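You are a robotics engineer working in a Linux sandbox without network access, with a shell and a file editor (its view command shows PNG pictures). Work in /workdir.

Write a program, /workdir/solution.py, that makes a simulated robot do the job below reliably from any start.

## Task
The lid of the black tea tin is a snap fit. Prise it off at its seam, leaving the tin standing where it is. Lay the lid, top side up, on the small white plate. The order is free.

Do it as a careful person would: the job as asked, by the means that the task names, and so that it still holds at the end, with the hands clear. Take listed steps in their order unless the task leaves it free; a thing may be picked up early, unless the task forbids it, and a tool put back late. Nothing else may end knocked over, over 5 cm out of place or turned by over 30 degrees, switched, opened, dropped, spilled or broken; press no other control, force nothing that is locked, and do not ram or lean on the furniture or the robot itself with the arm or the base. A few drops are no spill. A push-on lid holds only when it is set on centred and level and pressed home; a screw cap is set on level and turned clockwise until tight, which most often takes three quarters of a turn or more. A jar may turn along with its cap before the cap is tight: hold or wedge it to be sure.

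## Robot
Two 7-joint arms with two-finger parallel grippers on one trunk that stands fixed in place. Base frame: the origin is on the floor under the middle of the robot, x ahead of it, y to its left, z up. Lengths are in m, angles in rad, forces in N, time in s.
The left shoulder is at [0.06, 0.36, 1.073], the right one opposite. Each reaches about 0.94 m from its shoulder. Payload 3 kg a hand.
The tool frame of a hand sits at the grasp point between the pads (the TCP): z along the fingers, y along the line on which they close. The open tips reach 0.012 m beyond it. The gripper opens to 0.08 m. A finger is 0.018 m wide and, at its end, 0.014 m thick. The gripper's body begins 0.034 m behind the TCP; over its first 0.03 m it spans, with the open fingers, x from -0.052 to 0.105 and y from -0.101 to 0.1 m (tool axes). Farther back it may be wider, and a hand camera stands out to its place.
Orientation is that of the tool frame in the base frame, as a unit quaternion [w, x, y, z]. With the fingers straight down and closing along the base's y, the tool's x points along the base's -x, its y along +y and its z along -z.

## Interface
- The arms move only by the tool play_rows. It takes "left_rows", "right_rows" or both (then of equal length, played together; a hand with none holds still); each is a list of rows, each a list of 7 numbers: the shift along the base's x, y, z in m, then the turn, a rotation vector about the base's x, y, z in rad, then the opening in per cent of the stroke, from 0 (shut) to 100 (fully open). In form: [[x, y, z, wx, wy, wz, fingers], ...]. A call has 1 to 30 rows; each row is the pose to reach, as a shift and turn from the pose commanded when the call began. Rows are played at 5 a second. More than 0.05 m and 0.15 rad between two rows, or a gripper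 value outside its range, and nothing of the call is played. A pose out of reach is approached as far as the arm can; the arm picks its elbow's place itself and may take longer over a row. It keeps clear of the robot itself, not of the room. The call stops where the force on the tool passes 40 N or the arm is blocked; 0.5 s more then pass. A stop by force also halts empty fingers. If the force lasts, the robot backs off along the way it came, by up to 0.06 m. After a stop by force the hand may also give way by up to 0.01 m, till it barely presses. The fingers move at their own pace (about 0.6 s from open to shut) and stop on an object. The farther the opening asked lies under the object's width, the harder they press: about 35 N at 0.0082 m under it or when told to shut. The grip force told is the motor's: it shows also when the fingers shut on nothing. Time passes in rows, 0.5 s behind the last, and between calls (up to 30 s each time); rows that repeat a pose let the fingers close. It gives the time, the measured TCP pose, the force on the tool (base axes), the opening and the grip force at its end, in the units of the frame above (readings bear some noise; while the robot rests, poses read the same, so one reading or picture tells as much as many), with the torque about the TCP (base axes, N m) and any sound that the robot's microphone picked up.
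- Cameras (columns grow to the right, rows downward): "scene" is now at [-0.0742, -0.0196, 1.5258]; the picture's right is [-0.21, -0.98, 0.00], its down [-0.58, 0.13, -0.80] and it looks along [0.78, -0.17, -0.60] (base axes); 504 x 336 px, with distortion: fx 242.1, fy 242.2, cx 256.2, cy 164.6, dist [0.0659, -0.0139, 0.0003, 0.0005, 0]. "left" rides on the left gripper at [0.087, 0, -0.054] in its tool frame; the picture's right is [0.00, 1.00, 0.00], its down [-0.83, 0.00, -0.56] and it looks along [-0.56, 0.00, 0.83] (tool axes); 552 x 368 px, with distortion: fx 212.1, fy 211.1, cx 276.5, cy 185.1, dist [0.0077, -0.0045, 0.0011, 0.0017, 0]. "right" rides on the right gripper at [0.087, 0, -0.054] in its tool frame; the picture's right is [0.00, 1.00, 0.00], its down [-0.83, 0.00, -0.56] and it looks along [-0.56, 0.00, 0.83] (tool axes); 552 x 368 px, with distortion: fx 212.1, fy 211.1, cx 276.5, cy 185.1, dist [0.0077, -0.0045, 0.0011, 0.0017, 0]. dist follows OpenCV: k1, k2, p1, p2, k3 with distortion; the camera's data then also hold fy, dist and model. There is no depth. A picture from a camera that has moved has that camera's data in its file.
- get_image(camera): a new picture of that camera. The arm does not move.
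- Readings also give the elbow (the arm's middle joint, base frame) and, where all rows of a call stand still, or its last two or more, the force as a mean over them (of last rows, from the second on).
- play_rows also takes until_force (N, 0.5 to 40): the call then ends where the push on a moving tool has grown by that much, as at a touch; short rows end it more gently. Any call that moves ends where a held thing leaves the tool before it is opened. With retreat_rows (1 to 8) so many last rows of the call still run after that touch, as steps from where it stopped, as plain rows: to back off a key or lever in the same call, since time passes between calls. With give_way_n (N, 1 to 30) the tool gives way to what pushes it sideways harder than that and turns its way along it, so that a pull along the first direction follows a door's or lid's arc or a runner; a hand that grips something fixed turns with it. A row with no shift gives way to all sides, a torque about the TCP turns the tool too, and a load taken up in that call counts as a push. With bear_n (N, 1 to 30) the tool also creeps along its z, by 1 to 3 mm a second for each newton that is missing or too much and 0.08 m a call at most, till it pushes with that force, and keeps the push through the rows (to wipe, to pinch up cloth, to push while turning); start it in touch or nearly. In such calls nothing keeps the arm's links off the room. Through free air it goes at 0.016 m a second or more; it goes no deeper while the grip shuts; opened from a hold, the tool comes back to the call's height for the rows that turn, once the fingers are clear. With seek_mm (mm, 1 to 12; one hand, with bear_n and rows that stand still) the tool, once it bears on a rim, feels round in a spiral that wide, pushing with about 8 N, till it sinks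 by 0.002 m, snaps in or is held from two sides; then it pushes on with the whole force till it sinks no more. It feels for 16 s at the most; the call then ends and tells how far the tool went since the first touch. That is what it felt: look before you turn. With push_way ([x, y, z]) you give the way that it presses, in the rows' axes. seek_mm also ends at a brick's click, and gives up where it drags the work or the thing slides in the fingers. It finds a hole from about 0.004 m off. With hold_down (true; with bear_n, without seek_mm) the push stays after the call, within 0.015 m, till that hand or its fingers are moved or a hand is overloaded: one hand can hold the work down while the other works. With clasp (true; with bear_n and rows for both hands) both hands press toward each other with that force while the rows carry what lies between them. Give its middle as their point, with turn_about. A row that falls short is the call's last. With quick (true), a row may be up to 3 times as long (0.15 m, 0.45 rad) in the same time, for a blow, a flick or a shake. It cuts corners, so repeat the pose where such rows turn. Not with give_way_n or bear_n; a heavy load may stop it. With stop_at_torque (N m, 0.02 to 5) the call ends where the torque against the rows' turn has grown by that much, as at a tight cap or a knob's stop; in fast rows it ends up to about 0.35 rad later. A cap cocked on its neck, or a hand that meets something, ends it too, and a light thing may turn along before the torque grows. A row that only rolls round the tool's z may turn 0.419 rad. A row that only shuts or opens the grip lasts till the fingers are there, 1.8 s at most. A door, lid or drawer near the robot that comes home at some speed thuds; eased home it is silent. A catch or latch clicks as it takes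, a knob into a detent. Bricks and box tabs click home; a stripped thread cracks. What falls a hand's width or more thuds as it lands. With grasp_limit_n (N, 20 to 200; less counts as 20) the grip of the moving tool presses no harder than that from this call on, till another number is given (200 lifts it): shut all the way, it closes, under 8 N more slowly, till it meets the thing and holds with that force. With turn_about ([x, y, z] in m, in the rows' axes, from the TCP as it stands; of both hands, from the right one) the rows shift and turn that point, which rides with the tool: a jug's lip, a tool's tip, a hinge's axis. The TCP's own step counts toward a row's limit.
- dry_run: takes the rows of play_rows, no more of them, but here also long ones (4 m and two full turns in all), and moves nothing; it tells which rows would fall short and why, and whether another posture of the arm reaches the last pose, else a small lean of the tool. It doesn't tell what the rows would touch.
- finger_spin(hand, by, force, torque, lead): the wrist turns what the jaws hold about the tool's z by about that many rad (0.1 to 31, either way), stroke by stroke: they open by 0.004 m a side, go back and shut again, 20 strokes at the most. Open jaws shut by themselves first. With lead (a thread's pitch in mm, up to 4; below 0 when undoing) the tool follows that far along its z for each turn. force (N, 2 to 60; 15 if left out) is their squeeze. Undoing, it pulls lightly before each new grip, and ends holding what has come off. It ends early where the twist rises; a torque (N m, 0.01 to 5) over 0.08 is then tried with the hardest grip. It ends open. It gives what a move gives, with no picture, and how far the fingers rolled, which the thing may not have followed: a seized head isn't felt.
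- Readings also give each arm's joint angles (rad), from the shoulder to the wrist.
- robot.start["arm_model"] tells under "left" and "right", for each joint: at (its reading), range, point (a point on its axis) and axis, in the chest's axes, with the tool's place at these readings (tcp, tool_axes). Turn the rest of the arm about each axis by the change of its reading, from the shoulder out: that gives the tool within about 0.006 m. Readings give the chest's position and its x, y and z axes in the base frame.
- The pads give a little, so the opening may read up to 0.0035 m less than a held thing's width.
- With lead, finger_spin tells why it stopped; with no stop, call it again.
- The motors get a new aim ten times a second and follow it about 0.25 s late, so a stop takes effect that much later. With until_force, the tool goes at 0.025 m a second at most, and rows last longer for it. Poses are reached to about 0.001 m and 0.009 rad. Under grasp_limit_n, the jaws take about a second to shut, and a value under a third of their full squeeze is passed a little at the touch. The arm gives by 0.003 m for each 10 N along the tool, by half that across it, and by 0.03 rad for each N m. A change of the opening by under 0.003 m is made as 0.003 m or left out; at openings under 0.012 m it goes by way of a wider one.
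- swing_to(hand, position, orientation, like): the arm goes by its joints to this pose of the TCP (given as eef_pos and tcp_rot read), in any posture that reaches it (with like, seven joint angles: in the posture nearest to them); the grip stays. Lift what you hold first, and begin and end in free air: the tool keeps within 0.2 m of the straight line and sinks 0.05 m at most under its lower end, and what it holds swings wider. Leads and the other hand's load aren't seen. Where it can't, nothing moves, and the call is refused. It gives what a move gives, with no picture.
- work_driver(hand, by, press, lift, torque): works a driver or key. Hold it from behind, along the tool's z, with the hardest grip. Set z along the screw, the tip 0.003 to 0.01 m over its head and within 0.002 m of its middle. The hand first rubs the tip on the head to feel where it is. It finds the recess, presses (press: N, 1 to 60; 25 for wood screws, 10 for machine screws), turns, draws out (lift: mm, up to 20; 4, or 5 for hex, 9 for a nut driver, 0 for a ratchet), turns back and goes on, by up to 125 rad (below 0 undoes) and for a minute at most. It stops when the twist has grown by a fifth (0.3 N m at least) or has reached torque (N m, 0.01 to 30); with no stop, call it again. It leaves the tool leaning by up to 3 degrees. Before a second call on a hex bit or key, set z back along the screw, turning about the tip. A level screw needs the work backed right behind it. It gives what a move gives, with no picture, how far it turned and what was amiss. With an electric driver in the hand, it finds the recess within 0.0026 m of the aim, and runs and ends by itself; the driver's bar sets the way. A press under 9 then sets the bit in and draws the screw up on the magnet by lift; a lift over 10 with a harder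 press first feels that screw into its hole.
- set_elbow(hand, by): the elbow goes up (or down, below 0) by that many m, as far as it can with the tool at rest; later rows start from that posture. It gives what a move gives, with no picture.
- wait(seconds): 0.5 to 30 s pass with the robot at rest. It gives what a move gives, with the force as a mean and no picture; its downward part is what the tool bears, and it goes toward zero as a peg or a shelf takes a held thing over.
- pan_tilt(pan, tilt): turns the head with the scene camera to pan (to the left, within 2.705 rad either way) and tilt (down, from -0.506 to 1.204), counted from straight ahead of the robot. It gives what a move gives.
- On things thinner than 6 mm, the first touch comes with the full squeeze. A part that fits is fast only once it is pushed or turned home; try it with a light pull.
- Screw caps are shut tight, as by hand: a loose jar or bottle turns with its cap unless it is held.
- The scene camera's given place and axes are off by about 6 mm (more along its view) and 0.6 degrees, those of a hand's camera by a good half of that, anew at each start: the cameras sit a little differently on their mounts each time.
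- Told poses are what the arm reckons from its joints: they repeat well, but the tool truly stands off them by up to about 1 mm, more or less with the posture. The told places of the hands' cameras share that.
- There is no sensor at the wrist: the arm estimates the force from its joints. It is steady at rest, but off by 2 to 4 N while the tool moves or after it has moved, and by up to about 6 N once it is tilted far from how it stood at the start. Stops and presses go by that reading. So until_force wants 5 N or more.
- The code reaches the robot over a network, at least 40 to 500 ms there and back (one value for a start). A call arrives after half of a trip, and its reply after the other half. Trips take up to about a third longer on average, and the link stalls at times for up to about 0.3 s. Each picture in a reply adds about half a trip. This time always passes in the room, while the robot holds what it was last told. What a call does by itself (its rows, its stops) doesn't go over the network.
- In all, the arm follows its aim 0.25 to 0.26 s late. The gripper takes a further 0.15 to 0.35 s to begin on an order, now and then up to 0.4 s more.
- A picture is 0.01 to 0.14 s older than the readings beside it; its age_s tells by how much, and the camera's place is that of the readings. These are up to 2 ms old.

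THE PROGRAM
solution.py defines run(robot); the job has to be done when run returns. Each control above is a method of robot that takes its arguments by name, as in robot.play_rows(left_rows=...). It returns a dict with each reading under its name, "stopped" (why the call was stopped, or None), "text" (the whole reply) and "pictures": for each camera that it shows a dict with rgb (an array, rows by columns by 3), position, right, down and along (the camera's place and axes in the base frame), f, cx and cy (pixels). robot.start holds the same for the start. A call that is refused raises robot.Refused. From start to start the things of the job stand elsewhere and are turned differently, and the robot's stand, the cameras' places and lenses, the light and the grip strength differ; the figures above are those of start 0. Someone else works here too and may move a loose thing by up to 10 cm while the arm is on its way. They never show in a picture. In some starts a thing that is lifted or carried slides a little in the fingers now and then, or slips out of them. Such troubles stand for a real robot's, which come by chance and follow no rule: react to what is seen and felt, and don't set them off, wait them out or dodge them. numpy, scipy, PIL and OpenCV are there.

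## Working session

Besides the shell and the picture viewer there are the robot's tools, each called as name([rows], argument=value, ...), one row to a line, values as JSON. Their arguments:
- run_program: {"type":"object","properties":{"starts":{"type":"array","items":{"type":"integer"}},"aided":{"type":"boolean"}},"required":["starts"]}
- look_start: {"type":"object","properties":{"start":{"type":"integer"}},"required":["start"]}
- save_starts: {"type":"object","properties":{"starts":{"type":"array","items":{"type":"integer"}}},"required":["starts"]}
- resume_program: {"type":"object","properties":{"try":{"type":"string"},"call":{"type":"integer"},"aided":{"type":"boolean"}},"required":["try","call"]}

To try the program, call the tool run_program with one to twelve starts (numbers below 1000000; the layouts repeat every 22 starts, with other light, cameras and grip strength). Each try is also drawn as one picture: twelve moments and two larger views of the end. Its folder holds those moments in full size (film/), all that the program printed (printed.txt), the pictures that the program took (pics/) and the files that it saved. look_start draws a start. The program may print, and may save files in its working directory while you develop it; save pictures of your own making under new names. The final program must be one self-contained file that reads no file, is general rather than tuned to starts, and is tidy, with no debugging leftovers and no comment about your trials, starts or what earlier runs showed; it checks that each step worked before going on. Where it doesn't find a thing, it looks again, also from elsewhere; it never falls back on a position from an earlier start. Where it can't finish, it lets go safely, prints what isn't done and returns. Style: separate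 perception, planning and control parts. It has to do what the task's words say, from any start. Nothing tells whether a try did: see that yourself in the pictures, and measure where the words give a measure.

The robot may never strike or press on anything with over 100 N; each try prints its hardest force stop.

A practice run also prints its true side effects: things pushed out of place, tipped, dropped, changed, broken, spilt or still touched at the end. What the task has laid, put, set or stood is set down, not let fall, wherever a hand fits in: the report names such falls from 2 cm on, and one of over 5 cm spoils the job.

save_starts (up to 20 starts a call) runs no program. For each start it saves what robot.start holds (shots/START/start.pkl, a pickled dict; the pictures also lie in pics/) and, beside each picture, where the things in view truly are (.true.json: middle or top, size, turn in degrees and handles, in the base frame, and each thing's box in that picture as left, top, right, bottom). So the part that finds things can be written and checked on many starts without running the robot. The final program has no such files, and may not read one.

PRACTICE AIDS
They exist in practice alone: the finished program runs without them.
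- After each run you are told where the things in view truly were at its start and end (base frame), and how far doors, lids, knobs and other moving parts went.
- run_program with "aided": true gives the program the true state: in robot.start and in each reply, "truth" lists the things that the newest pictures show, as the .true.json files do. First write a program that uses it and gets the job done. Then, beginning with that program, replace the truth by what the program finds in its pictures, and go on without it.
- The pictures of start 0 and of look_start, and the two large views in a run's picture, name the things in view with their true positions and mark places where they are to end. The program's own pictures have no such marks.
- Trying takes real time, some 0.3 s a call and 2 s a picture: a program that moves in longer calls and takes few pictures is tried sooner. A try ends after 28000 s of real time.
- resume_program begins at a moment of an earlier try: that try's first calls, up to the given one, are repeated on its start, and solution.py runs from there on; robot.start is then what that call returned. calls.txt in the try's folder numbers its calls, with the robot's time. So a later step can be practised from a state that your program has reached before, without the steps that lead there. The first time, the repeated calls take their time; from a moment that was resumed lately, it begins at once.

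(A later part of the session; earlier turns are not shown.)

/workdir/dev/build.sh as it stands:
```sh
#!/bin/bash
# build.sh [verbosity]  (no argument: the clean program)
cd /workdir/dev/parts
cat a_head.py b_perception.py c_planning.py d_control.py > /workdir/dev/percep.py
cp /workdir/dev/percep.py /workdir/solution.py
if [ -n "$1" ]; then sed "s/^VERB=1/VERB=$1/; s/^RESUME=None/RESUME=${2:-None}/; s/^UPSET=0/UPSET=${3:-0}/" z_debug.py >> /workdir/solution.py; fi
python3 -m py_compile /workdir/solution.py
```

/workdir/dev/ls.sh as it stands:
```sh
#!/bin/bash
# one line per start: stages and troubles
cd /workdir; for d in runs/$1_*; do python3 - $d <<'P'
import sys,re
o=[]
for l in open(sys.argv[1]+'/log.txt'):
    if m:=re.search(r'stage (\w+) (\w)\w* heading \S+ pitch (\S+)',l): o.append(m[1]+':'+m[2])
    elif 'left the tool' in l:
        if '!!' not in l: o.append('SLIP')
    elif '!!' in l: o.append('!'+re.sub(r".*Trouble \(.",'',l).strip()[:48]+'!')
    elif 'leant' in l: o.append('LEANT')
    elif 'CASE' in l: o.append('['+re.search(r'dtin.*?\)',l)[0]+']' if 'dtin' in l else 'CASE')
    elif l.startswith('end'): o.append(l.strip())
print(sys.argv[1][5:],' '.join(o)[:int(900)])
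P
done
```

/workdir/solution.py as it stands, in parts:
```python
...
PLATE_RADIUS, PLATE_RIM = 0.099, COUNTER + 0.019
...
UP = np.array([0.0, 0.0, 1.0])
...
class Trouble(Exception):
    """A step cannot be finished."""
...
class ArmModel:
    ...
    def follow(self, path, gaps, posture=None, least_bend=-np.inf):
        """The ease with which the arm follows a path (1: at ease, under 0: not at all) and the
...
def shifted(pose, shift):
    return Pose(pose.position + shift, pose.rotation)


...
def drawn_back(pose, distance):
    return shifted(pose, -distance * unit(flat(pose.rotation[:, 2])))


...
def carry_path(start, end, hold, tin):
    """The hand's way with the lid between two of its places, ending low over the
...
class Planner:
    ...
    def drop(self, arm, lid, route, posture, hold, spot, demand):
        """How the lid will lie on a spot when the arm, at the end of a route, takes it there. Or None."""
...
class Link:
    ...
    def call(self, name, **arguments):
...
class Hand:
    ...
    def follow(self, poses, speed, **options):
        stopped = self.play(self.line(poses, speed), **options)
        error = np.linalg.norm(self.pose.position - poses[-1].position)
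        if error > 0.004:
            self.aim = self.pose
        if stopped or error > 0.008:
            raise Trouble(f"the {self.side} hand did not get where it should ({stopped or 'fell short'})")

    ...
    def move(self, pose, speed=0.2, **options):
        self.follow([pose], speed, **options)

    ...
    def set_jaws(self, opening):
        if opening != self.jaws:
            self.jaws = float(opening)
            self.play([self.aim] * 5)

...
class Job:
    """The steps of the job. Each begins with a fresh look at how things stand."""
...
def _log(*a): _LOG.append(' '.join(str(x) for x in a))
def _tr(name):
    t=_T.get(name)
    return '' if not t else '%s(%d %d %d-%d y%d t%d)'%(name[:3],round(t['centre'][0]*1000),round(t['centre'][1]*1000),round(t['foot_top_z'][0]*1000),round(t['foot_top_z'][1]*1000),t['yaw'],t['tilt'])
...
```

```bash
cd /workdir && grep -v "find\|settle\|jaws" runs/081_start24/log.txt | cut -c1-210 | head -120
```

```text
  #1 PLATE play_rows sid(719 56 890-910 y-20 t0) lid(711 -149 988-1006 y-57 t0)
  cutlery [ 0.7 -0.4] 0 tab(736 -402 890-900 y-90 t0)
#8 stage prise left heading -58 pitch -0 side_up top t17 lid(711 -149 988-1006 y-57 t0)
  #20 t40 play_rows ['heard: pop'] lid(711 -150 988-1007 y-57 t1)
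  #31 v5 SITS False lid(711 -149 989-1007 y-58 t0)
  cutlery [ 0.7 -0.4] 0 tab(736 -402 890-900 y-90 t0)
#39 stage carry right heading 29 pitch 80 side_up top t75 lid(711 -149 989-1007 y-58 t0)
CASE j 1 s0.009 dtin 135 lid(712 -14 895-935 y71 t166) tea(711 -149 890-1003 y-57 t0)
  #57 !! Trouble ('released',)
  cutlery [ 0.7 -0.4] 0 tab(736 -402 890-900 y-90 t0)
#66 stage nudge left heading -88 pitch 55 side_up None t131 lid(712 -14 895-935 y71 t166)
  #72 PLATE play_rows sid(709 20 890-910 y49 t0) lid(774 -6 893-957 y139 t155)
  #73 PLATE play_rows sid(717 6 889-913 y59 t1) lid(788 -10 893-957 y148 t154)
  cutlery [ 0.72 -0.4 ] 0 tab(736 -402 890-900 y-90 t0)
#82 stage nudge left heading -25 pitch 46 side_up None t182 lid(790 -8 894-937 y150 t166)
  cutlery [ 0.7 -0.4] 0 tab(736 -402 890-900 y-90 t0)
#96 stage nudge right heading 23 pitch 63 side_up None t222 lid(763 -5 895-927 y149 t173)
  cutlery [ 0.7 -0.4] 0 tab(736 -402 890-900 y-90 t0)
#111 stage feel right heading 86 pitch 80 side_up None t265 lid(721 1 896-914 y155 t180)
  #117 t290 play_rows ['stopped in row 28 (right hand): the force on the tool changed by as much as was asked; the commanded pose now '] lid(721 1 896-914 y155 t180)
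  #117 touch True tipz 0.8981 F [-1.4 -1.   2.1] lid(721 1 896-914 y155 t180)
  cutlery [ 0.7 -0.4] 0 tab(736 -402 890-900 y-90 t0)
#126 stage carry right heading -25 pitch 80 side_up inside t306 lid(721 1 896-914 y155 t180)
  #134 touch False tipz 0.9008 F [-0.9 -0.2  0.8] lid(721 1 896-914 y155 t180)
  #139 t350 play_rows ['stopped in row 14 (right hand): the force on the tool changed by as much as was asked; the commanded pose now '] lid(779 -300 890-909 y168 t179)
  #139 touch True tipz 0.9002 F [-2.2  0.1  0.8] lid(779 -300 890-909 y168 t179)
  #140 t351 play_rows ['stopped in row 4 (right hand): the force on the tool changed by as much as was asked; the commanded pose now l'] lid(779 -300 890-909 y168 t180)
  #140 touch True tipz 0.9002 F [-2.2  0.   0.8] lid(779 -300 890-909 y168 t180)
  #141 t353 play_rows ['stopped in row 4 (right hand): the force on the tool changed by as much as was asked; the commanded pose now l'] lid(779 -300 890-909 y168 t180)
  #141 touch True tipz 0.9002 F [-2.2  0.   0.7] lid(779 -300 890-909 y168 t180)
  #143 t361 play_rows ['stopped in row 3 (right hand): the held thing left the tool; the commanded pose is now the measured one'] lid(712 0 896-914 y-152 t180)
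  #143 !! Trouble ('the right hand did not get where it should (stopped in row 3 (right hand): the held thing left the tool; the commanded pose is now the measured one)
  cutlery [ 0.7 -0.4] 0 tab(736 -402 890-900 y-90 t0)
#153 stage feel right heading 86 pitch 80 side_up None t380 lid(712 0 896-914 y-152 t180)
  #159 t404 play_rows ['stopped in row 30 (right hand): the force on the tool changed by as much as was asked; the commanded pose now '] lid(712 0 896-914 y-152 t180)
  #159 touch True tipz 0.8981 F [-2.3 -0.1  4. ] lid(712 0 896-914 y-152 t180)
  cutlery [ 0.69 -0.4 ] 0 tab(736 -402 890-900 y-90 t0)
#168 stage carry right heading 28 pitch 80 side_up inside t420 lid(712 0 896-914 y-152 t180)
  #176 touch False tipz 0.9010 F [-1.5  1.8  1.1] lid(712 0 896-914 y-152 t180)
  #180 t459 play_rows ['stopped in row 17 (right hand): the force on the tool changed by as much as was asked; the commanded pose now '] lid(819 -260 890-908 y170 t180)
  #180 touch True tipz 0.8954 F [-0.5 -0.6  1.5] lid(819 -260 890-908 y170 t180)
  cutlery [ 0.7 -0.4] 0 tab(736 -402 890-900 y-90 t0)
#192 stage flip right heading 80 pitch 70 side_up inside t485 lid(819 -260 890-908 y170 t180)
  #199 touch False tipz 0.9013 F [-0.7 -1.4  1.4] lid(819 -260 890-908 y170 t180)
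  #202 followed z0.9506 o2.6 F [-1.6 -1.3  1.9] lid(866 -219 903-986 y-48 t86) sid(717 6 890-910 y60 t0) sw0.03 q6 0.77
  #203 t518 play_rows ['stopped in row 14 (right hand): the force on the tool changed by as much as was asked; the commanded pose now '] lid(866 -219 890-973 y-48 t86)
  #203 touch True tipz 0.9262 F [-2.6 -0.8  6.5] lid(866 -219 890-973 y-48 t86)
  cutlery [ 0.69 -0.4 ] 0 tab(736 -402 890-900 y-90 t0)
#216 stage feel right heading 8 pitch 80 side_up None t554 lid(831 -255 890-908 y-47 t0)
  #221 t574 play_rows ['stopped in row 19 (right hand): the force on the tool changed by as much as was asked; the commanded pose now '] lid(831 -255 890-908 y-47 t0)
  #221 touch True tipz 0.9067 F [-2.8 -0.2 -0.4] lid(831 -255 890-908 y-47 t0)
  cutlery [ 0.7 -0.4] 0 tab(736 -402 890-900 y-90 t0)
#231 stage carry right heading -47 pitch 80 side_up top t597 lid(831 -255 890-908 y-47 t0)
  #264 !! Trouble ('the fingers did not get round the lid',)
  cutlery [ 0.7 -0.4] 0 tab(736 -402 890-900 y-90 t0)
#273 stage feel right heading 8 pitch 80 side_up None t670 lid(838 -248 890-908 y-48 t0)
  #278 t688 play_rows ['stopped in row 17 (right hand): the force on the tool changed by as much as was asked; the commanded pose now '] lid(838 -248 890-908 y-48 t0)
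  #278 touch True tipz 0.9068 F [-3.5 -0.9  2.6] lid(838 -248 890-908 y-48 t0)
  cutlery [ 0.7 -0.4] 0 tab(736 -402 890-900 y-90 t0)
#288 stage carry right heading -48 pitch 70 side_up top t712 lid(838 -248 890-908 y-48 t0)
  #307 t751 play_rows ['heard: thud', 'stopped in row 26 (right hand): the held thing left the tool; the commanded pose is now the measured one'] lid(722 -7 896-914 y-24 t0)
  #307 !! Trouble ('the right hand did not get where it should (stopped in row 26 (right hand): the held thing left the tool; the commanded pose is now the measured one
  cutlery [ 0.72 -0.4 ] 0 tab(736 -402 890-900 y-90 t0)
#316 stage feel right heading 85 pitch 80 side_up None t766 lid(722 -7 896-914 y-24 t0)
  #322 t788 play_rows ['stopped in row 18 (right hand): the force on the tool changed by as much as was asked; the commanded pose now '] lid(722 -7 896-914 y-24 t0)
  #322 touch True tipz 0.9131 F [-1.1  0.5  2.1] lid(722 -7 896-914 y-24 t0)
  cutlery [ 0.69 -0.4 ] 0 tab(736 -402 890-900 y-90 t0)
#331 stage carry left heading -25 pitch 63 side_up top t805 lid(722 -7 896-914 y-24 t0)
  #350 t841 play_rows ['stopped in row 8 (left hand): the held thing left the tool; the commanded pose is now the measured one'] lid(715 7 896-914 y-28 t0)
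  #350 !! Trouble ('the left hand did not get where it should (stopped in row 8 (left hand): the held thing left the tool; the commanded pose is now the measured one)',
  cutlery [ 0.7 -0.4] 0 tab(736 -402 890-900 y-90 t0)
#359 stage feel left heading -28 pitch 80 side_up None t859 lid(715 7 896-914 y-28 t0)
  #364 t878 play_rows ['stopped in row 15 (left hand): the force on the tool changed by as much as was asked; the commanded pose now l'] lid(715 7 896-914 y-28 t0)
  #364 touch True tipz 0.9146 F [-1.5  2.3  2. ] lid(715 7 896-914 y-28 t0)
  cutlery [ 0.7 -0.4] 0 tab(736 -402 890-900 y-90 t0)
#373 stage carry left heading -29 pitch 80 side_up top t896 lid(715 7 896-914 y-28 t0)
  #392 t932 play_rows ['stopped in row 7 (left hand): the held thing left the tool; the commanded pose is now the measured one'] lid(717 6 896-914 y-29 t0)
  #392 !! Trouble ('the left hand did not get where it should (stopped in row 7 (left hand): the held thing left the tool; the commanded pose is now the measured one)',
  cutlery [ 0.7 -0.4] 0 tab(736 -402 890-900 y-90 t0)
#401 stage feel right heading 29 pitch 80 side_up None t949 lid(717 6 896-914 y-29 t0)
  #407 t972 play_rows ['stopped in row 18 (right hand): the force on the tool changed by as much as was asked; the commanded pose now '] lid(716 6 896-914 y-29 t0)
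  #407 touch True tipz 0.9129 F [-1.9  0.5  1.4] lid(716 6 896-914 y-29 t0)
  cutlery [ 0.7 -0.4] 0 tab(736 -402 890-900 y-90 t0)
#416 stage carry left heading -30 pitch 80 side_up top t990 lid(716 6 896-914 y-29 t0)
  #438 t1033 play_rows ['stopped in row 17 (left hand): the force on the tool changed by as much as was asked; the commanded pose now l'] lid(717 5 896-914 y-28 t0)
  #438 touch True tipz 0.9119 F [-0.9  1.4  0.3] lid(717 5 896-914 y-28 t0)
  cutlery [ 0.7 -0.4] 0 tab(736 -402 890-900 y-90 t0)
end lid(717 5 896-914 y-28 t0) tea(711 -149 890-1003 y-57 t0)
```

```bash
cd /workdir && ls runs/081_start24; grep -rl "dropped" runs --include=*.txt | head; sed -n '300,312p;345,352p;388,394p;430,445p' runs/081_start24/calls.txt | cut -c1-170; cat dev/NOTES* 2>/dev/null | head
```

```text
calls.txt
film
film.png
log.txt
pics
printed.txt
solution.py
views.pkl
300 734.0 s play_rows
301 736.1 s play_rows
302 737.9 s play_rows
303 739.4 s play_rows
304 741.8 s play_rows
305 743.5 s play_rows
306 745.3 s play_rows
307 751.4 s play_rows
308 753.7 s play_rows
309 755.2 s play_rows
310 757.4 s play_rows
311 760.6 s swing_to
312 760.8 s get_image
345 831.4 s play_rows
346 833.0 s play_rows
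347 835.3 s play_rows
348 837.1 s play_rows
349 838.9 s play_rows
350 841.2 s play_rows
351 843.9 s play_rows
352 845.5 s play_rows
388 924.2 s play_rows
389 926.2 s play_rows
390 928.0 s play_rows
391 929.7 s play_rows
392 931.7 s play_rows
393 934.5 s play_rows
394 936.0 s play_rows
430 1016.9 s play_rows
431 1018.4 s play_rows
432 1020.8 s play_rows
433 1022.5 s play_rows
434 1024.3 s play_rows
435 1026.5 s play_rows
436 1026.7 s get_image
437 1028.4 s play_rows
438 1032.7 s play_rows
439 1034.4 s play_rows
440 1036.0 s play_rows
441 1037.5 s play_rows
442 1040.1 s play_rows
443 1044.9 s swing_to
444 1045.2 s get_image
445 1049.1 s play_rows
```

```bash
cd /workdir && cat dev/parts/z_drops.py dev/drops.sh; grep -c "" runs/081_start24/log.txt; for d in runs/0{4,5,6,7,8}*; do [ -f $d/log.txt ] && grep -l "thud" $d/log.txt; done | wc -l;  grep -h "thud" runs/0{4,5,6,7,8}*/log.txt | grep "left the tool" | cut -c1-30,130-200 | head -40
```

```text
CASES=__CASES__
def _drops(robot):
    job=Job(robot); tr=job.do(); _log('CASE first',tr)
    seed=int(abs(job.plan.plate[0])*50+abs(job.plan.tin[1])*50)
    rng=np.random.default_rng(int(job.plan.plate[0]*1e6))
    for k,r in enumerate(CASES):
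        az,dyaw=np.round(rng.uniform(-.6,.6,2),2)
        if tr: break
        p0=np.array(_T['side plate']['centre']); t0=np.array(_T['tea tin']['centre'])
        job.lid_laid=False; leg=job.plan.carry(job.lid)
        if not leg: _log('CASE no leg'); break
        ap,hold,drop=leg
        try:
            with job.handling(ap,hold) as hand:
                job.pick(hand,hold)
                spot=flat(job.plan.plate)+r*direction(bearing(job.plan.tin-job.plan.plate)+az)
                path=carry_path(job.lid,Found(spot,job.lid.yaw+dyaw),hold,job.plan.tin)[:-1]
                if hand.arm.follow(path,job.plan.gaps,hand.posture)[0]<0: path=carry_path(job.lid,Found(spot,job.lid.yaw),hold,job.plan.tin)[:-1]
                hand.follow(path,0.1); hand.set_jaws(100)
        except Trouble: pass
        job.survey(); L=_T['lid']; rt=np.linalg.norm((np.array(L['centre'])-p0)[:2])
        _log('CASE',k,r,az,'fell: r true %.3f seen %.3f'%(rt,np.linalg.norm(flat(job.lid.centre-job.plan.plate))),_tr('lid'))
        c0=job.link.state['clock']; tr=job.do()
        _log('CASE',k,'->',tr,'%ds'%(job.link.state['clock']-c0),'plate moved %.0f tin %.0f'%(1000*np.linalg.norm(_T['side plate']['centre']-p0),1000*np.linalg.norm(_T['tea tin']['centre']-t0)),_tr('lid'))
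    job.only(None)
_run=_drops
#!/bin/bash
/workdir/dev/build.sh 2; sed "s/__CASES__/$1/" /workdir/dev/parts/z_drops.py >> /workdir/solution.py; python3 -m py_compile /workdir/solution.py
279
13
  #236 t659 play_rows ['heard: measured one'] lid(723 61 890-908 y-48 t0)
  #56 t107 play_rows ['heard: measured one'] lid(892 89 891-910 y178 t179)
  #54 t89 play_rows ['heard: teasured one'] lid(710 -140 891-917 y110 t4)
  #58 t105 play_rows ['heard: measured one'] lid(788 -230 890-974 y28 t87)
  #297 t679 play_rows ['heard:e measured one'] lid(788 -217 890-912 y81 t3)
  #76 t292 play_rows ['heard:  measured one'] lid(740 -215 889-919 y96 t173)
  #110 t374 play_rows ['heard:e measured one'] lid(598 -173 893-1006 y151 t81)
  #307 t751 play_rows ['heard:e measured one'] lid(722 -7 896-914 y-24 t0)
  #289 t630 play_rows ['heard:e measured one'] lid(755 -146 889-934 y-47 t14)
```

```bash
cd /workdir && dev/build.sh 2 && cat >> solution.py <<'E'

_lay=Job.lay; _D=[0]
def _elay(self,hand,drop,hold):
    _D[0]+=1; mode=int(round(self.plan.tin[0]*1000))
    mode={742:'plain',723:'high',829:'away',790:'away2'}[min((742,723,829,790),key=lambda k:abs(k-mode))]
    if drop.centre[2]<PLATE_RIM: _D[0]-=1; return _lay(self,hand,drop,hold)
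    if _D[0]==1:
        path=carry_path(self.lid,drop,hold,self.plan.tin); hand.follow(path,.1)
        hand.move(shifted(hand.aim,.04*UP),.1); hand.set_jaws(100); self.link.call('wait',seconds=1)
        _log('CASE',mode,_tr('lid')); raise Trouble('released')
    if mode=='high':
        a=hand.aim; hand.move(shifted(a,.09*UP),.1); hand.move(shifted(a,.02*UP),.1)
    if mode.startswith('away'):
        a=shifted(hand.aim,.02*UP); hand.move(a,.1); hand.move(drawn_back(a,.07 if mode=='away' else .13),.1); hand.move(a,.1)
    return _lay(self,hand,drop,hold)
Job.lay=_elay
E
```

```text
(no output)
```

run_program(starts=[23,27,32,40], aided=true)

```text
start 23: the program ran to its end; ended at 206 s after 115 calls; force stops 0; side effects: none; picture: runs/082_start23/film.png
truly, at the start (base frame, m): tea tin middle [0.742, -0.035, 0.946], turned 178.0 degrees; lid middle [0.742, -0.035, 0.997], turned 178.0 degrees; side plate middle [0.816, 0.237, 0.9], turned 109.0 degrees; table spoon middle [0.639, -0.302, 0.895], turned -90.0 degrees; gas range oven dial middle [0.555, 0.498, 0.803], turned to 0.0 degrees (shut 0.0, open 260.0)
truly, at the end (base frame, m): tea tin middle [0.742, -0.034, 0.946], turned 177.0 degrees; lid middle [0.813, 0.238, 0.905], turned 171.0 degrees; side plate middle [0.816, 0.237, 0.9], turned 109.0 degrees
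truly, parts that move: gas range oven dial turns from 0 (shut) to 260 (open) degrees: 0 at the start, 0 to 0 on the way, 0 at the end; pot cabinet drawer slides from 0 (shut) to 390 (open) mm: 0 at the start, 0 to 0 on the way, 0 at the end
troubles 1

start 27: the program ran to its end; ended at 256 s after 131 calls; force stops 1, the hardest at 40 N; side effects: none; picture: runs/082_start27/film.png
truly, at the start (base frame, m): tea tin middle [0.727, -0.117, 0.946], turned 135.0 degrees; lid middle [0.727, -0.117, 0.997], turned 135.0 degrees; side plate middle [0.789, 0.239, 0.9], turned -178.0 degrees; table spoon middle [0.706, -0.352, 0.895], turned -90.0 degrees; gas range oven dial middle [0.555, 0.447, 0.803], turned to 0.0 degrees (shut 0.0, open 260.0)
truly, at the end (base frame, m): tea tin middle [0.728, -0.117, 0.946], turned 135.0 degrees; lid middle [0.79, 0.241, 0.905], turned 81.0 degrees; side plate middle [0.789, 0.239, 0.9], turned -178.0 degrees
truly, parts that move: gas range oven dial turns from 0 (shut) to 260 (open) degrees: 0 at the start, 0 to 0 on the way, 0 at the end; pot cabinet drawer slides from 0 (shut) to 390 (open) mm: 0 at the start, 0 to 0 on the way, 0 at the end; gas range front right knob turns from 0 (shut) to 160 (open) degrees: 0 at the start, 0 to 0 on the way, 0 at the end
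troubles 1

start 32: the program ran to its end; ended at 701 s after 289 calls; force stops 0; side effects: none; picture: runs/082_start32/film.png
truly, at the start (base frame, m): tea tin middle [0.829, -0.031, 0.946], turned 54.0 degrees; lid middle [0.829, -0.031, 0.997], turned 54.0 degrees; side plate middle [0.842, 0.275, 0.9], turned 10.0 degrees; table spoon middle [0.802, -0.174, 0.895], turned -90.0 degrees
truly, at the end (base frame, m): tea tin middle [0.829, -0.031, 0.946], turned 54.0 degrees; lid middle [0.84, 0.274, 0.905], turned 84.0 degrees; side plate middle [0.842, 0.275, 0.9], turned 10.0 degrees
truly, parts that move: pot cabinet drawer slides from 0 (shut) to 390 (open) mm: 0 at the start, 0 to 0 on the way, 0 at the end; gas range oven dial turns from 0 (shut) to 260 (open) degrees: 0 at the start, 0 to 0 on the way, 0 at the end; gas range front right knob turns from 0 (shut) to 160 (open) degrees: 0 at the start, 0 to 0 on the way, 0 at the end
troubles 3

start 40: the program ran to its end; ended at 235 s after 120 calls; force stops 0; side effects: none; picture: runs/082_start40/film.png
truly, at the start (base frame, m): tea tin middle [0.79, -0.119, 0.946], turned -3.0 degrees; lid middle [0.79, -0.119, 0.997], turned -3.0 degrees; side plate middle [0.898, 0.292, 0.9], turned -146.0 degrees
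truly, at the end (base frame, m): tea tin middle [0.79, -0.12, 0.946], turned -4.0 degrees; lid middle [0.897, 0.292, 0.905], turned -5.0 degrees; side plate middle [0.898, 0.292, 0.9], turned -145.0 degrees
truly, parts that move: pot cabinet drawer slides from 0 (shut) to 390 (open) mm: 0 at the start, 0 to 0 on the way, 0 at the end; gas range oven dial turns from 0 (shut) to 260 (open) degrees: 0 at the start, 0 to 0 on the way, 0 at the end; gas range front right knob turns from 0 (shut) to 160 (open) degrees: 0 at the start, 0 to 0 on the way, 0 at the end
troubles 1
```

```bash
cd /workdir && dev/ls.sh 082; grep CASE runs/082*/log.txt
```

```text
082_start23 prise:r carry:l CASE !released',)! feel:l carry:l end lid(813 238 896-914 y171 t0) tea(742 -34 890-1003 y177 t0)
082_start27 prise:r carry:l SLIP nudge:l feel:l carry:l end lid(790 241 896-914 y81 t0) tea(728 -117 890-1003 y135 t0)
082_start32 prise:r carry:l SLIP nudge:l feel:l slide:l slide:l carry:r carry:l SLIP nudge:l feel:l carry:l SLIP feel:l carry:l end lid(840 274 896-914 y84 t0) tea(829 -31 890-1003 y54 t0)
082_start40 prise:r carry:l CASE !released',)! feel:l carry:l end lid(897 292 896-914 y-5 t0) tea(790 -120 890-1003 y-4 t0)
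runs/082_start23/log.txt:CASE plain lid(813 238 896-914 y170 t0)
runs/082_start40/log.txt:CASE away2 lid(896 292 896-914 y-5 t0)
```

```bash
cd /workdir && sed -i "s/hand.move(shifted(hand.aim,.04\*UP),.1); hand.set_jaws(100)/hand.move(shifted(hand.aim,.095*UP),.1); hand.set_jaws(100)/; s/723:'high'/677:'high'/; s/(742,723,829,790)/(742,677,829,790)/" solution.py; grep -n "40 N\|stopped" runs/082_start27/log.txt | cut -c1-200 | head; grep -v "find\|settle" runs/082_start27/log.txt | cut -c1-200 | sed -n 1,30p
```

```text
29:  #59 t102 play_rows ['stopped in row 25 (left hand): the held thing left the tool; the commanded pose is now the measured one'] lid(766 140 889-941 y163 t24)
30:  #59 !! Trouble ('the left hand did not get where it should (stopped in row 25 (left hand): the held thing left the tool; the commanded pose is now the measured one)'
47:  #87 t176 play_rows ['stopped in row 17 (left hand): the force on the tool changed by as much as was asked; the commanded pose now l'] lid(748 101 890-908 y149 t0)
64:  #120 t235 play_rows ['stops so far: 1, the hardest at 40 N', 'stopped in row 14 (left hand): the force on the tool passed its limit at 40 N (the readings are from after the'] lid(790 240 896-914 
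66:  #121 t238 play_rows ['stops so far: 1, the hardest at 40 N'] lid(790 241 896-914 y81 t0)
68:  #122 t239 play_rows ['stops so far: 1, the hardest at 40 N'] lid(790 241 896-914 y81 t0)
70:  #123 t240 play_rows ['stops so far: 1, the hardest at 40 N'] lid(790 241 896-914 y81 t0)
71:  #124 t243 play_rows ['stops so far: 1, the hardest at 40 N'] lid(790 241 896-914 y81 t0)
73:  #125 t248 swing_to ['stops so far: 1, the hardest at 40 N'] lid(790 241 896-914 y81 t0)
74:  #127 t251 play_rows ['stops so far: 1, the hardest at 40 N'] lid(790 241 896-914 y81 t0)
  #1 PLATE play_rows sid(789 239 890-910 y-178 t0) lid(727 -117 988-1006 y135 t0)
  cutlery [ 0.66 -0.35] 0 tab(706 -352 890-900 y-90 t0)
#8 stage prise right heading 45 pitch -0 side_up top t15 lid(727 -117 988-1006 y135 t0)
  #19 jaws 0 right o73.4 g29 z0.9780 ez-0.2 ey0.1>-0.0 Fz-1.6 lid(727 -117 988-1006 y135 t0)
  #20 t34 play_rows ['heard: pop'] lid(727 -118 989-1007 y137 t0)
  #24 jaws 95 right o76.3 g0 z0.9805 ez0.0 ey-0.1>0.7 Fz-0.5 lid(728 -117 989-1010 y135 t2)
  #27 jaws 100 right o79.9 g0 z0.9775 ez0.0 ey0.3>0.3 Fz1.3 lid(727 -117 989-1007 y135 t0)
  #31 v5 SITS False lid(727 -117 989-1007 y135 t0)
  cutlery [ 0.66 -0.35] 0 tab(706 -352 890-900 y-90 t0)
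#39 stage carry left heading -45 pitch 70 side_up top t64 lid(727 -117 989-1007 y135 t0)
  #53 jaws 92 left o77.0 g19 z1.0199 ez0.0 ey0.5>0.3 Fz0.3 lid(727 -117 989-1007 y135 t0)
  #54 jaws 100 left o79.9 g0 z1.0199 ez0.0 ey0.3>0.3 Fz0.3 lid(727 -117 989-1007 y135 t0)
  #56 jaws 92 left o77.0 g19 z1.0185 ez1.1 ey-0.0>-0.0 Fz2.6 lid(727 -117 989-1007 y135 t0)
  #57 jaws 0 left o77.0 g28 z1.0185 ez1.1 ey-0.0>-0.0 Fz2.6 lid(727 -117 989-1007 y135 t0)
  #59 t102 play_rows ['stopped in row 25 (left hand): the held thing left the tool; the commanded pose is now the measured one'] lid(766 140 889-941 y163 t24)
  #59 !! Trouble ('the left hand did not get where it should (stopped in row 25 (left hand): the held thing left the tool; the commanded pose is now the measured one)'
  #60 jaws 100 left o79.9 g0 z0.9540 ez-0.4 ey0.0>-0.4 Fz-0.8 lid(765 139 889-941 y163 t24)
  #62 jaws 100 left o79.9 g0 z1.2000 ez0.0 ey0.1>0.1 Fz0.1 lid(765 139 889-941 y163 t24)
  cutlery [ 0.69 -0.35] 0 tab(706 -352 890-900 y-90 t0)
#68 stage nudge left heading -12 pitch 80 side_up None t118 lid(765 139 889-941 y163 t24)
  #70 jaws 0 left o0.0 g23 z1.1996 ez-0.4 ey0.0>0.0 Fz0.3 lid(765 139 889-941 y163 t24)
  #76 jaws 100 left o79.9 g0 z1.2000 ez0.0 ey-0.4>-0.4 Fz0.7 lid(748 101 890-908 y149 t0)
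  cutlery [ 0.66 -0.35] 0 tab(706 -352 890-900 y-90 t0)
#82 stage feel left heading -21 pitch 80 side_up None t157 lid(748 101 890-908 y149 t0)
  #84 jaws 0 left o0.0 g23 z1.2001 ez0.1 ey-0.1>0.1 Fz0.6 lid(748 101 890-908 y149 t0)
  #87 t176 play_rows ['stopped in row 17 (left hand): the force on the tool changed by as much as was asked; the commanded pose now l'] lid(748 101 890-908 y149 t0)
  #87 touch True tipz 0.9080 F [1.4 1.8 0.7] lid(748 101 890-908 y149 t0)
  #90 jaws 100 left o79.6 g0 z1.1993 ez-0.7 ey-0.1>-0.2 Fz0.2 lid(748 101 890-908 y149 t0)
  cutlery [ 0.66 -0.35] 0 tab(706 -352 890-900 y-90 t0)
#96 stage carry left heading 55 pitch 70 side_up top t192 lid(748 101 890-908 y149 t0)
```

run_program(starts=[23,34,40], aided=true)

```text
start 23: the program ran to its end; ended at 211 s after 117 calls; force stops 0; side effects: tea tin/cap was dropped, not set down; picture: runs/083_start23/film.png
truly, at the start (base frame, m): tea tin middle [0.742, -0.035, 0.946], turned 178.0 degrees; lid middle [0.742, -0.035, 0.997], turned 178.0 degrees; side plate middle [0.816, 0.237, 0.9], turned 109.0 degrees; table spoon middle [0.639, -0.302, 0.895], turned -90.0 degrees; gas range oven dial middle [0.555, 0.498, 0.803], turned to 0.0 degrees (shut 0.0, open 260.0)
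truly, at the end (base frame, m): tea tin middle [0.742, -0.035, 0.946], turned 179.0 degrees; lid middle [0.814, 0.237, 0.905], turned 171.0 degrees; side plate middle [0.816, 0.237, 0.9], turned 109.0 degrees
truly, parts that move: gas range oven dial turns from 0 (shut) to 260 (open) degrees: 0 at the start, 0 to 0 on the way, 0 at the end; pot cabinet drawer slides from 0 (shut) to 390 (open) mm: 0 at the start, 0 to 0 on the way, 0 at the end
troubles 1

start 34: the program ran to its end; ended at 282 s after 118 calls; force stops 0; side effects: tea tin/cap was dropped, not set down; picture: runs/083_start34/film.png
truly, at the start (base frame, m): tea tin middle [0.677, -0.078, 0.946], turned 36.0 degrees; lid middle [0.677, -0.078, 0.997], turned 36.0 degrees; side plate middle [0.948, 0.119, 0.9], turned -134.0 degrees
truly, at the end (base frame, m): tea tin middle [0.678, -0.077, 0.946], turned 36.0 degrees; lid middle [0.948, 0.115, 0.905], turned -15.0 degrees; side plate middle [0.948, 0.119, 0.9], turned -134.0 degrees
truly, parts that move: pot cabinet drawer slides from 0 (shut) to 390 (open) mm: 0 at the start, 0 to 0 on the way, 0 at the end
troubles 1

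start 40: the program ran to its end; ended at 230 s after 116 calls; force stops 0; side effects: tea tin/cap was dropped, not set down; picture: runs/083_start40/film.png
truly, at the start (base frame, m): tea tin middle [0.79, -0.119, 0.946], turned -3.0 degrees; lid middle [0.79, -0.119, 0.997], turned -3.0 degrees; side plate middle [0.898, 0.292, 0.9], turned -146.0 degrees
truly, at the end (base frame, m): tea tin middle [0.791, -0.117, 0.946], turned -3.0 degrees; lid middle [0.897, 0.291, 0.905], turned -4.0 degrees; side plate middle [0.898, 0.292, 0.9], turned -145.0 degrees
truly, parts that move: pot cabinet drawer slides from 0 (shut) to 390 (open) mm: 0 at the start, 0 to 0 on the way, 0 at the end; gas range oven dial turns from 0 (shut) to 260 (open) degrees: 0 at the start, 0 to 0 on the way, 0 at the end; gas range front right knob turns from 0 (shut) to 160 (open) degrees: 0 at the start, 0 to 0 on the way, 0 at the end
troubles 1
```

```bash
cd /workdir && dev/ls.sh 083; grep "CASE\|thud" runs/083*/log.txt
```

```text
083_start23 prise:l carry:l CASE !released',)! feel:l carry:l end lid(814 237 896-914 y171 t0) tea(742 -35 890-1003 y179 t0)
083_start34 prise:l carry:l CASE !released',)! feel:l carry:l end lid(948 115 896-914 y-15 t0) tea(678 -77 890-1003 y36 t0)
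083_start40 prise:r carry:l CASE !released',)! feel:l carry:l end lid(897 291 896-914 y-4 t0) tea(791 -117 890-1003 y-3 t0)
runs/083_start23/log.txt:  #61 t106 play_rows ['heard: thud'] lid(813 238 896-914 y171 t0)
runs/083_start23/log.txt:CASE plain lid(813 238 896-914 y171 t0)
runs/083_start34/log.txt:  #60 t141 play_rows ['heard: thud'] lid(948 116 896-914 y-15 t0)
runs/083_start34/log.txt:CASE high lid(948 116 896-914 y-15 t0)
runs/083_start40/log.txt:  #61 t115 play_rows ['heard: thud'] lid(895 292 896-914 y-5 t0)
runs/083_start40/log.txt:CASE away2 lid(895 292 896-914 y-5 t0)
```

```bash
cd /workdir && grep "thud" runs/0[4-8]*/log.txt | sed 's/stopped in row//; s/the commanded pose is now the measured one//' | cut -c6-170; ls runs | cut -d_ -f1 | uniq -c | awk '$1>=6{printf "%s:%s ",$2,$1}'; sed -n '/^def carry_path/,/^def passes_tin/p' dev/parts/c_planning.py; sed -n 62,66p runs/082_start27/log.txt | cut -c1-330
```

```text
048_start27/log.txt:  #236 t659 play_rows ['heard: thud', ' 9 (right hand): the held thing left the tool; '] lid(723 61 890-908 y-48 t0)
059_start47/log.txt:  #56 t107 play_rows ['heard: thud', ' 13 (left hand): the held thing left the tool; '] lid(892 89 891-910 y178 t179)
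060_start39/log.txt:  #54 t89 play_rows ['heard: thud', ' 9 (right hand): the held thing left the tool; '] lid(710 -140 891-917 y110 t4)
060_start46/log.txt:  #204 t428 play_rows ['heard: thud'] lid(683 -34 888-945 y14 t21)
060_start46/log.txt:  #729 t1620 play_rows ['heard: thud'] lid(718 -44 888-939 y-18 t18)
068_start22/log.txt:  #197 t372 play_rows ['heard: thud', 'stops so far: 2, the hardest at 50 N'] lid(585 -242 -1-56 y-136 t22)
068_start22/log.txt:  #212 t405 play_rows ['heard: thud, thud, thud', 'stops so far: 3, the hardest at 53 N'] lid(563 -273 0-18 y-148 t0)
068_start38/log.txt:  #102 t193 play_rows ['heard: thud, thud, thud, thud', 'stops so far: 1, the hardest at 42 N'] lid(108 1811 -2-86 y-42 t90)
071_start24/log.txt:  #202 t490 swing_to ['heard: thud', 'hardest press of base, trunk or arm so far: 44 N', 'stops so far: 2'] lid(760 -710 890-908 y97 t0)
071_start42/log.txt:  #58 t105 play_rows ['heard: thud', ' 9 (right hand): the held thing left the tool; '] lid(788 -230 890-974 y28 t87)
074_start27/log.txt:  #297 t679 play_rows ['heard: thud', ' 20 (right hand): the held thing left the tool; '] lid(788 -217 890-912 y81 t3)
078_start33/log.txt:  #76 t292 play_rows ['heard: thud', ' 23 (right hand): the held thing left the tool; '] lid(740 -215 889-919 y96 t173)
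078_start33/log.txt:  #110 t374 play_rows ['heard: thud', ' 27 (right hand): the held thing left the tool; '] lid(598 -173 893-1006 y151 t81)
078_start33/log.txt:  #111 t376 play_rows ['heard: thud, thud, thud'] lid(496 -185 -1-71 y159 t136)
081_start24/log.txt:  #307 t751 play_rows ['heard: thud', ' 26 (right hand): the held thing left the tool; '] lid(722 -7 896-914 y-24 t0)
081_start28/log.txt:  #289 t630 play_rows ['heard: thud', ' 13 (right hand): the held thing left the tool; '] lid(755 -146 889-934 y-47 t14)
081_start31/log.txt:  #248 t548 play_rows ['heard: thud'] lid(360 11 0-18 y-82 t180)
083_start23/log.txt:  #61 t106 play_rows ['heard: thud'] lid(813 238 896-914 y171 t0)
083_start34/log.txt:  #60 t141 play_rows ['heard: thud'] lid(948 116 896-914 y-15 t0)
083_start40/log.txt:  #61 t115 play_rows ['heard: thud'] lid(895 292 896-914 y-5 t0)
023:6 031:12 032:12 036:12 041:12 049:12 052:12 059:8 060:8 070:6 071:12 073:12 074:12 081:12 def carry_path(start, end, hold, tin):
    """The hand's way with the lid between two of its places, ending low over the
    second. It keeps as low as the plate's rim and the tin allow."""
    count = int(np.linalg.norm(flat(end.centre - start.centre)) / 0.03) + 2
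    lids = [Found(flat(start.centre + share * (end.centre - start.centre)),
                  start.yaw + share * wrap(end.yaw - start.yaw)) for share in np.linspace(0, 1, count)]
    tops = [next((top for top in CARRY_TOPS if passes_tin(lid._replace(centre=lid.centre + top * UP), hold, tin)),
                 CARRY_TOPS[-1]) for lid in lids]
    droop = 0.05 * np.linalg.norm(start.slope)
    path = [hold_pose(lid._replace(centre=lid.centre + (top + droop) * UP), hold)
            for lid, top in zip(lids, maximum_filter1d(tops, 3))]
    return path + [at_height(path[-1], hold_pose(Found(CARRY_TOPS[0] * UP, 0), hold).position[2])]


def passes_tin(lid, hold, tin):
  #113 jaws 0 left o77.0 g29 z0.9191 ez0.7 ey0.1>-0.0 Fz3.1 lid(748 100 890-908 y149 t0)
  #118 v21 find side plate camz 1.03: err -0.2 -0.3
  #120 t235 play_rows ['stops so far: 1, the hardest at 40 N', 'stopped in row 14 (left hand): the force on the tool passed its limit at 40 N (the readings are from after the'] lid(790 240 896-914 y80 t0)
  #120 touch True tipz 0.9142 F [ 1.8  1.7 -0.5] lid(790 240 896-914 y80 t0)
  #121 t238 play_rows ['stops so far: 1, the hardest at 40 N'] lid(790 241 896-914 y81 t0)
```

```bash
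cd /workdir && printf 'def run(robot):\n    robot.wait(seconds=1)\n' > solution.py; grep -n "CASE" -B3 runs/081_start24/log.txt | cut -c1-150
```

```text
26-  #50 jaws 100 right o80.0 g0 z1.0187 ez-0.2 ey0.1>0.1 Fz2.8 lid(711 -149 989-1007 y-58 t0)
27-  #52 jaws 92 right o77.1 g18 z1.0168 ez0.4 ey-0.1>-0.1 Fz5.1 lid(711 -149 989-1007 y-58 t0)
28-  #53 jaws 0 right o76.8 g31 z1.0168 ez0.4 ey-0.1>-0.1 Fz2.9 lid(711 -149 989-1007 y-58 t0)
29:CASE j 1 s0.009 dtin 135 lid(712 -14 895-935 y71 t166) tea(711 -149 890-1003 y-57 t0)
```

resume_program(try="081_start24", call=62)

```text
start 24: the program ran to its end; ended at 125 s after 1 calls; force stops 0; side effects: tea tin/cap was dropped, not set down; picture: runs/084_start24/film.png
truly, at the start (base frame, m): tea tin middle [0.711, -0.149, 0.946], turned -57.0 degrees; lid middle [0.711, -0.149, 0.997], turned -57.0 degrees; side plate middle [0.719, 0.056, 0.9], turned -20.0 degrees; gas range oven dial middle [0.555, 0.398, 0.803], turned to 0.0 degrees (shut 0.0, open 260.0); table spoon middle [0.736, -0.402, 0.895], turned -90.0 degrees
truly, at the end (base frame, m): tea tin middle [0.711, -0.149, 0.946], turned -57.0 degrees; lid middle [0.712, -0.014, 0.915], turned 71.0 degrees; side plate middle [0.719, 0.056, 0.9], turned -20.0 degrees
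truly, parts that move: gas range oven dial turns from 0 (shut) to 260 (open) degrees: 0 at the start, 0 to 0 on the way, 0 at the end; pot cabinet drawer slides from 0 (shut) to 390 (open) mm: 0 at the start, 0 to 0 on the way, 0 at the end
```

resume_program(try="059_start47", call=60)

```text
start 47: the program ran to its end; ended at 118 s after 1 calls; force stops 0; side effects: tea tin/cap was dropped, not set down; picture: runs/085_start47/film.png
truly, at the start (base frame, m): tea tin middle [0.737, -0.021, 0.946], turned 20.0 degrees; lid middle [0.737, -0.021, 0.997], turned 20.0 degrees; side plate middle [0.969, 0.244, 0.9], turned -52.0 degrees; table spoon middle [0.802, -0.226, 0.895], turned -90.0 degrees; gas range oven dial middle [0.555, 0.447, 0.803], turned to 0.0 degrees (shut 0.0, open 260.0)
truly, at the end (base frame, m): 
truly, parts that move: gas range oven dial turns from 0 (shut) to 260 (open) degrees: 0 at the start, 0 to 0 on the way, 0 at the end; pot cabinet drawer slides from 0 (shut) to 390 (open) mm: 0 at the start, 0 to 0 on the way, 0 at the end
```

resume_program(try="060_start39", call=58)

```text
start 39: the program ran to its end; ended at 101 s after 1 calls; force stops 0; side effects: tea tin/cap was dropped, not set down; picture: runs/086_start39/film.png
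truly, at the start (base frame, m): tea tin middle [0.624, -0.212, 0.946], turned 108.0 degrees; lid middle [0.624, -0.212, 0.997], turned 108.0 degrees; side plate middle [0.832, -0.054, 0.9], turned -32.0 degrees
truly, at the end (base frame, m): tea tin middle [0.624, -0.212, 0.946], turned 107.0 degrees; lid middle [0.709, -0.139, 0.899], turned 110.0 degrees; side plate middle [0.832, -0.054, 0.9], turned -32.0 degrees
truly, parts that move: pot cabinet drawer slides from 0 (shut) to 390 (open) mm: 0 at the start, 0 to 0 on the way, 0 at the end
```

resume_program(try="081_start24", call=228)

```text
start 24: the program ran to its end; ended at 594 s after 1 calls; force stops 0; side effects: toast plate was pushed out of place; picture: runs/087_start24/film.png
truly, at the start (base frame, m): tea tin middle [0.711, -0.149, 0.946], turned -57.0 degrees; lid middle [0.711, -0.149, 0.997], turned -57.0 degrees; side plate middle [0.719, 0.056, 0.9], turned -20.0 degrees; gas range oven dial middle [0.555, 0.398, 0.803], turned to 0.0 degrees (shut 0.0, open 260.0); table spoon middle [0.736, -0.402, 0.895], turned -90.0 degrees
truly, at the end (base frame, m): tea tin middle [0.711, -0.149, 0.946], turned -57.0 degrees; lid middle [0.826, -0.245, 0.899], turned -45.0 degrees; side plate middle [0.717, 0.006, 0.9], turned 60.0 degrees
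truly, parts that move: gas range oven dial turns from 0 (shut) to 260 (open) degrees: 0 at the start, 0 to 0 on the way, 0 at the end; pot cabinet drawer slides from 0 (shut) to 390 (open) mm: 0 at the start, 0 to 0 on the way, 0 at the end
```

```bash
cd /workdir && dev/build.sh 2 "(0.624,-0.212)"
```

```text
(no output)
```

resume_program(try="060_start39", call=58, aided=true)

```text
start 39: the program ran to its end; ended at 507 s after 213 calls; force stops 1, the hardest at 40 N; side effects: none; picture: runs/088_start39/film.png
truly, at the start (base frame, m): tea tin middle [0.624, -0.212, 0.946], turned 108.0 degrees; lid middle [0.624, -0.212, 0.997], turned 108.0 degrees; side plate middle [0.832, -0.054, 0.9], turned -32.0 degrees
truly, at the end (base frame, m): tea tin middle [0.624, -0.212, 0.946], turned 107.0 degrees; lid middle [0.884, -0.095, 0.905], turned 146.0 degrees; side plate middle [0.886, -0.096, 0.9], turned -32.0 degrees
truly, parts that move: pot cabinet drawer slides from 0 (shut) to 390 (open) mm: 0 at the start, 0 to 0 on the way, 0 at the end
troubles 3
```

```bash
cd /workdir && dev/ls.sh 088; dev/build.sh 2
```

```text
088_start39 feel:r !the lid was not felt where it was seen',)! nudge:r feel:l carry:r !the fingers did not get round the lid',)! feel:r carry:r SLIP feel:r carry:r end lid(884 -95 896-914 y146 t0) tea(624 -212 890-1003 y107 t0)
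```

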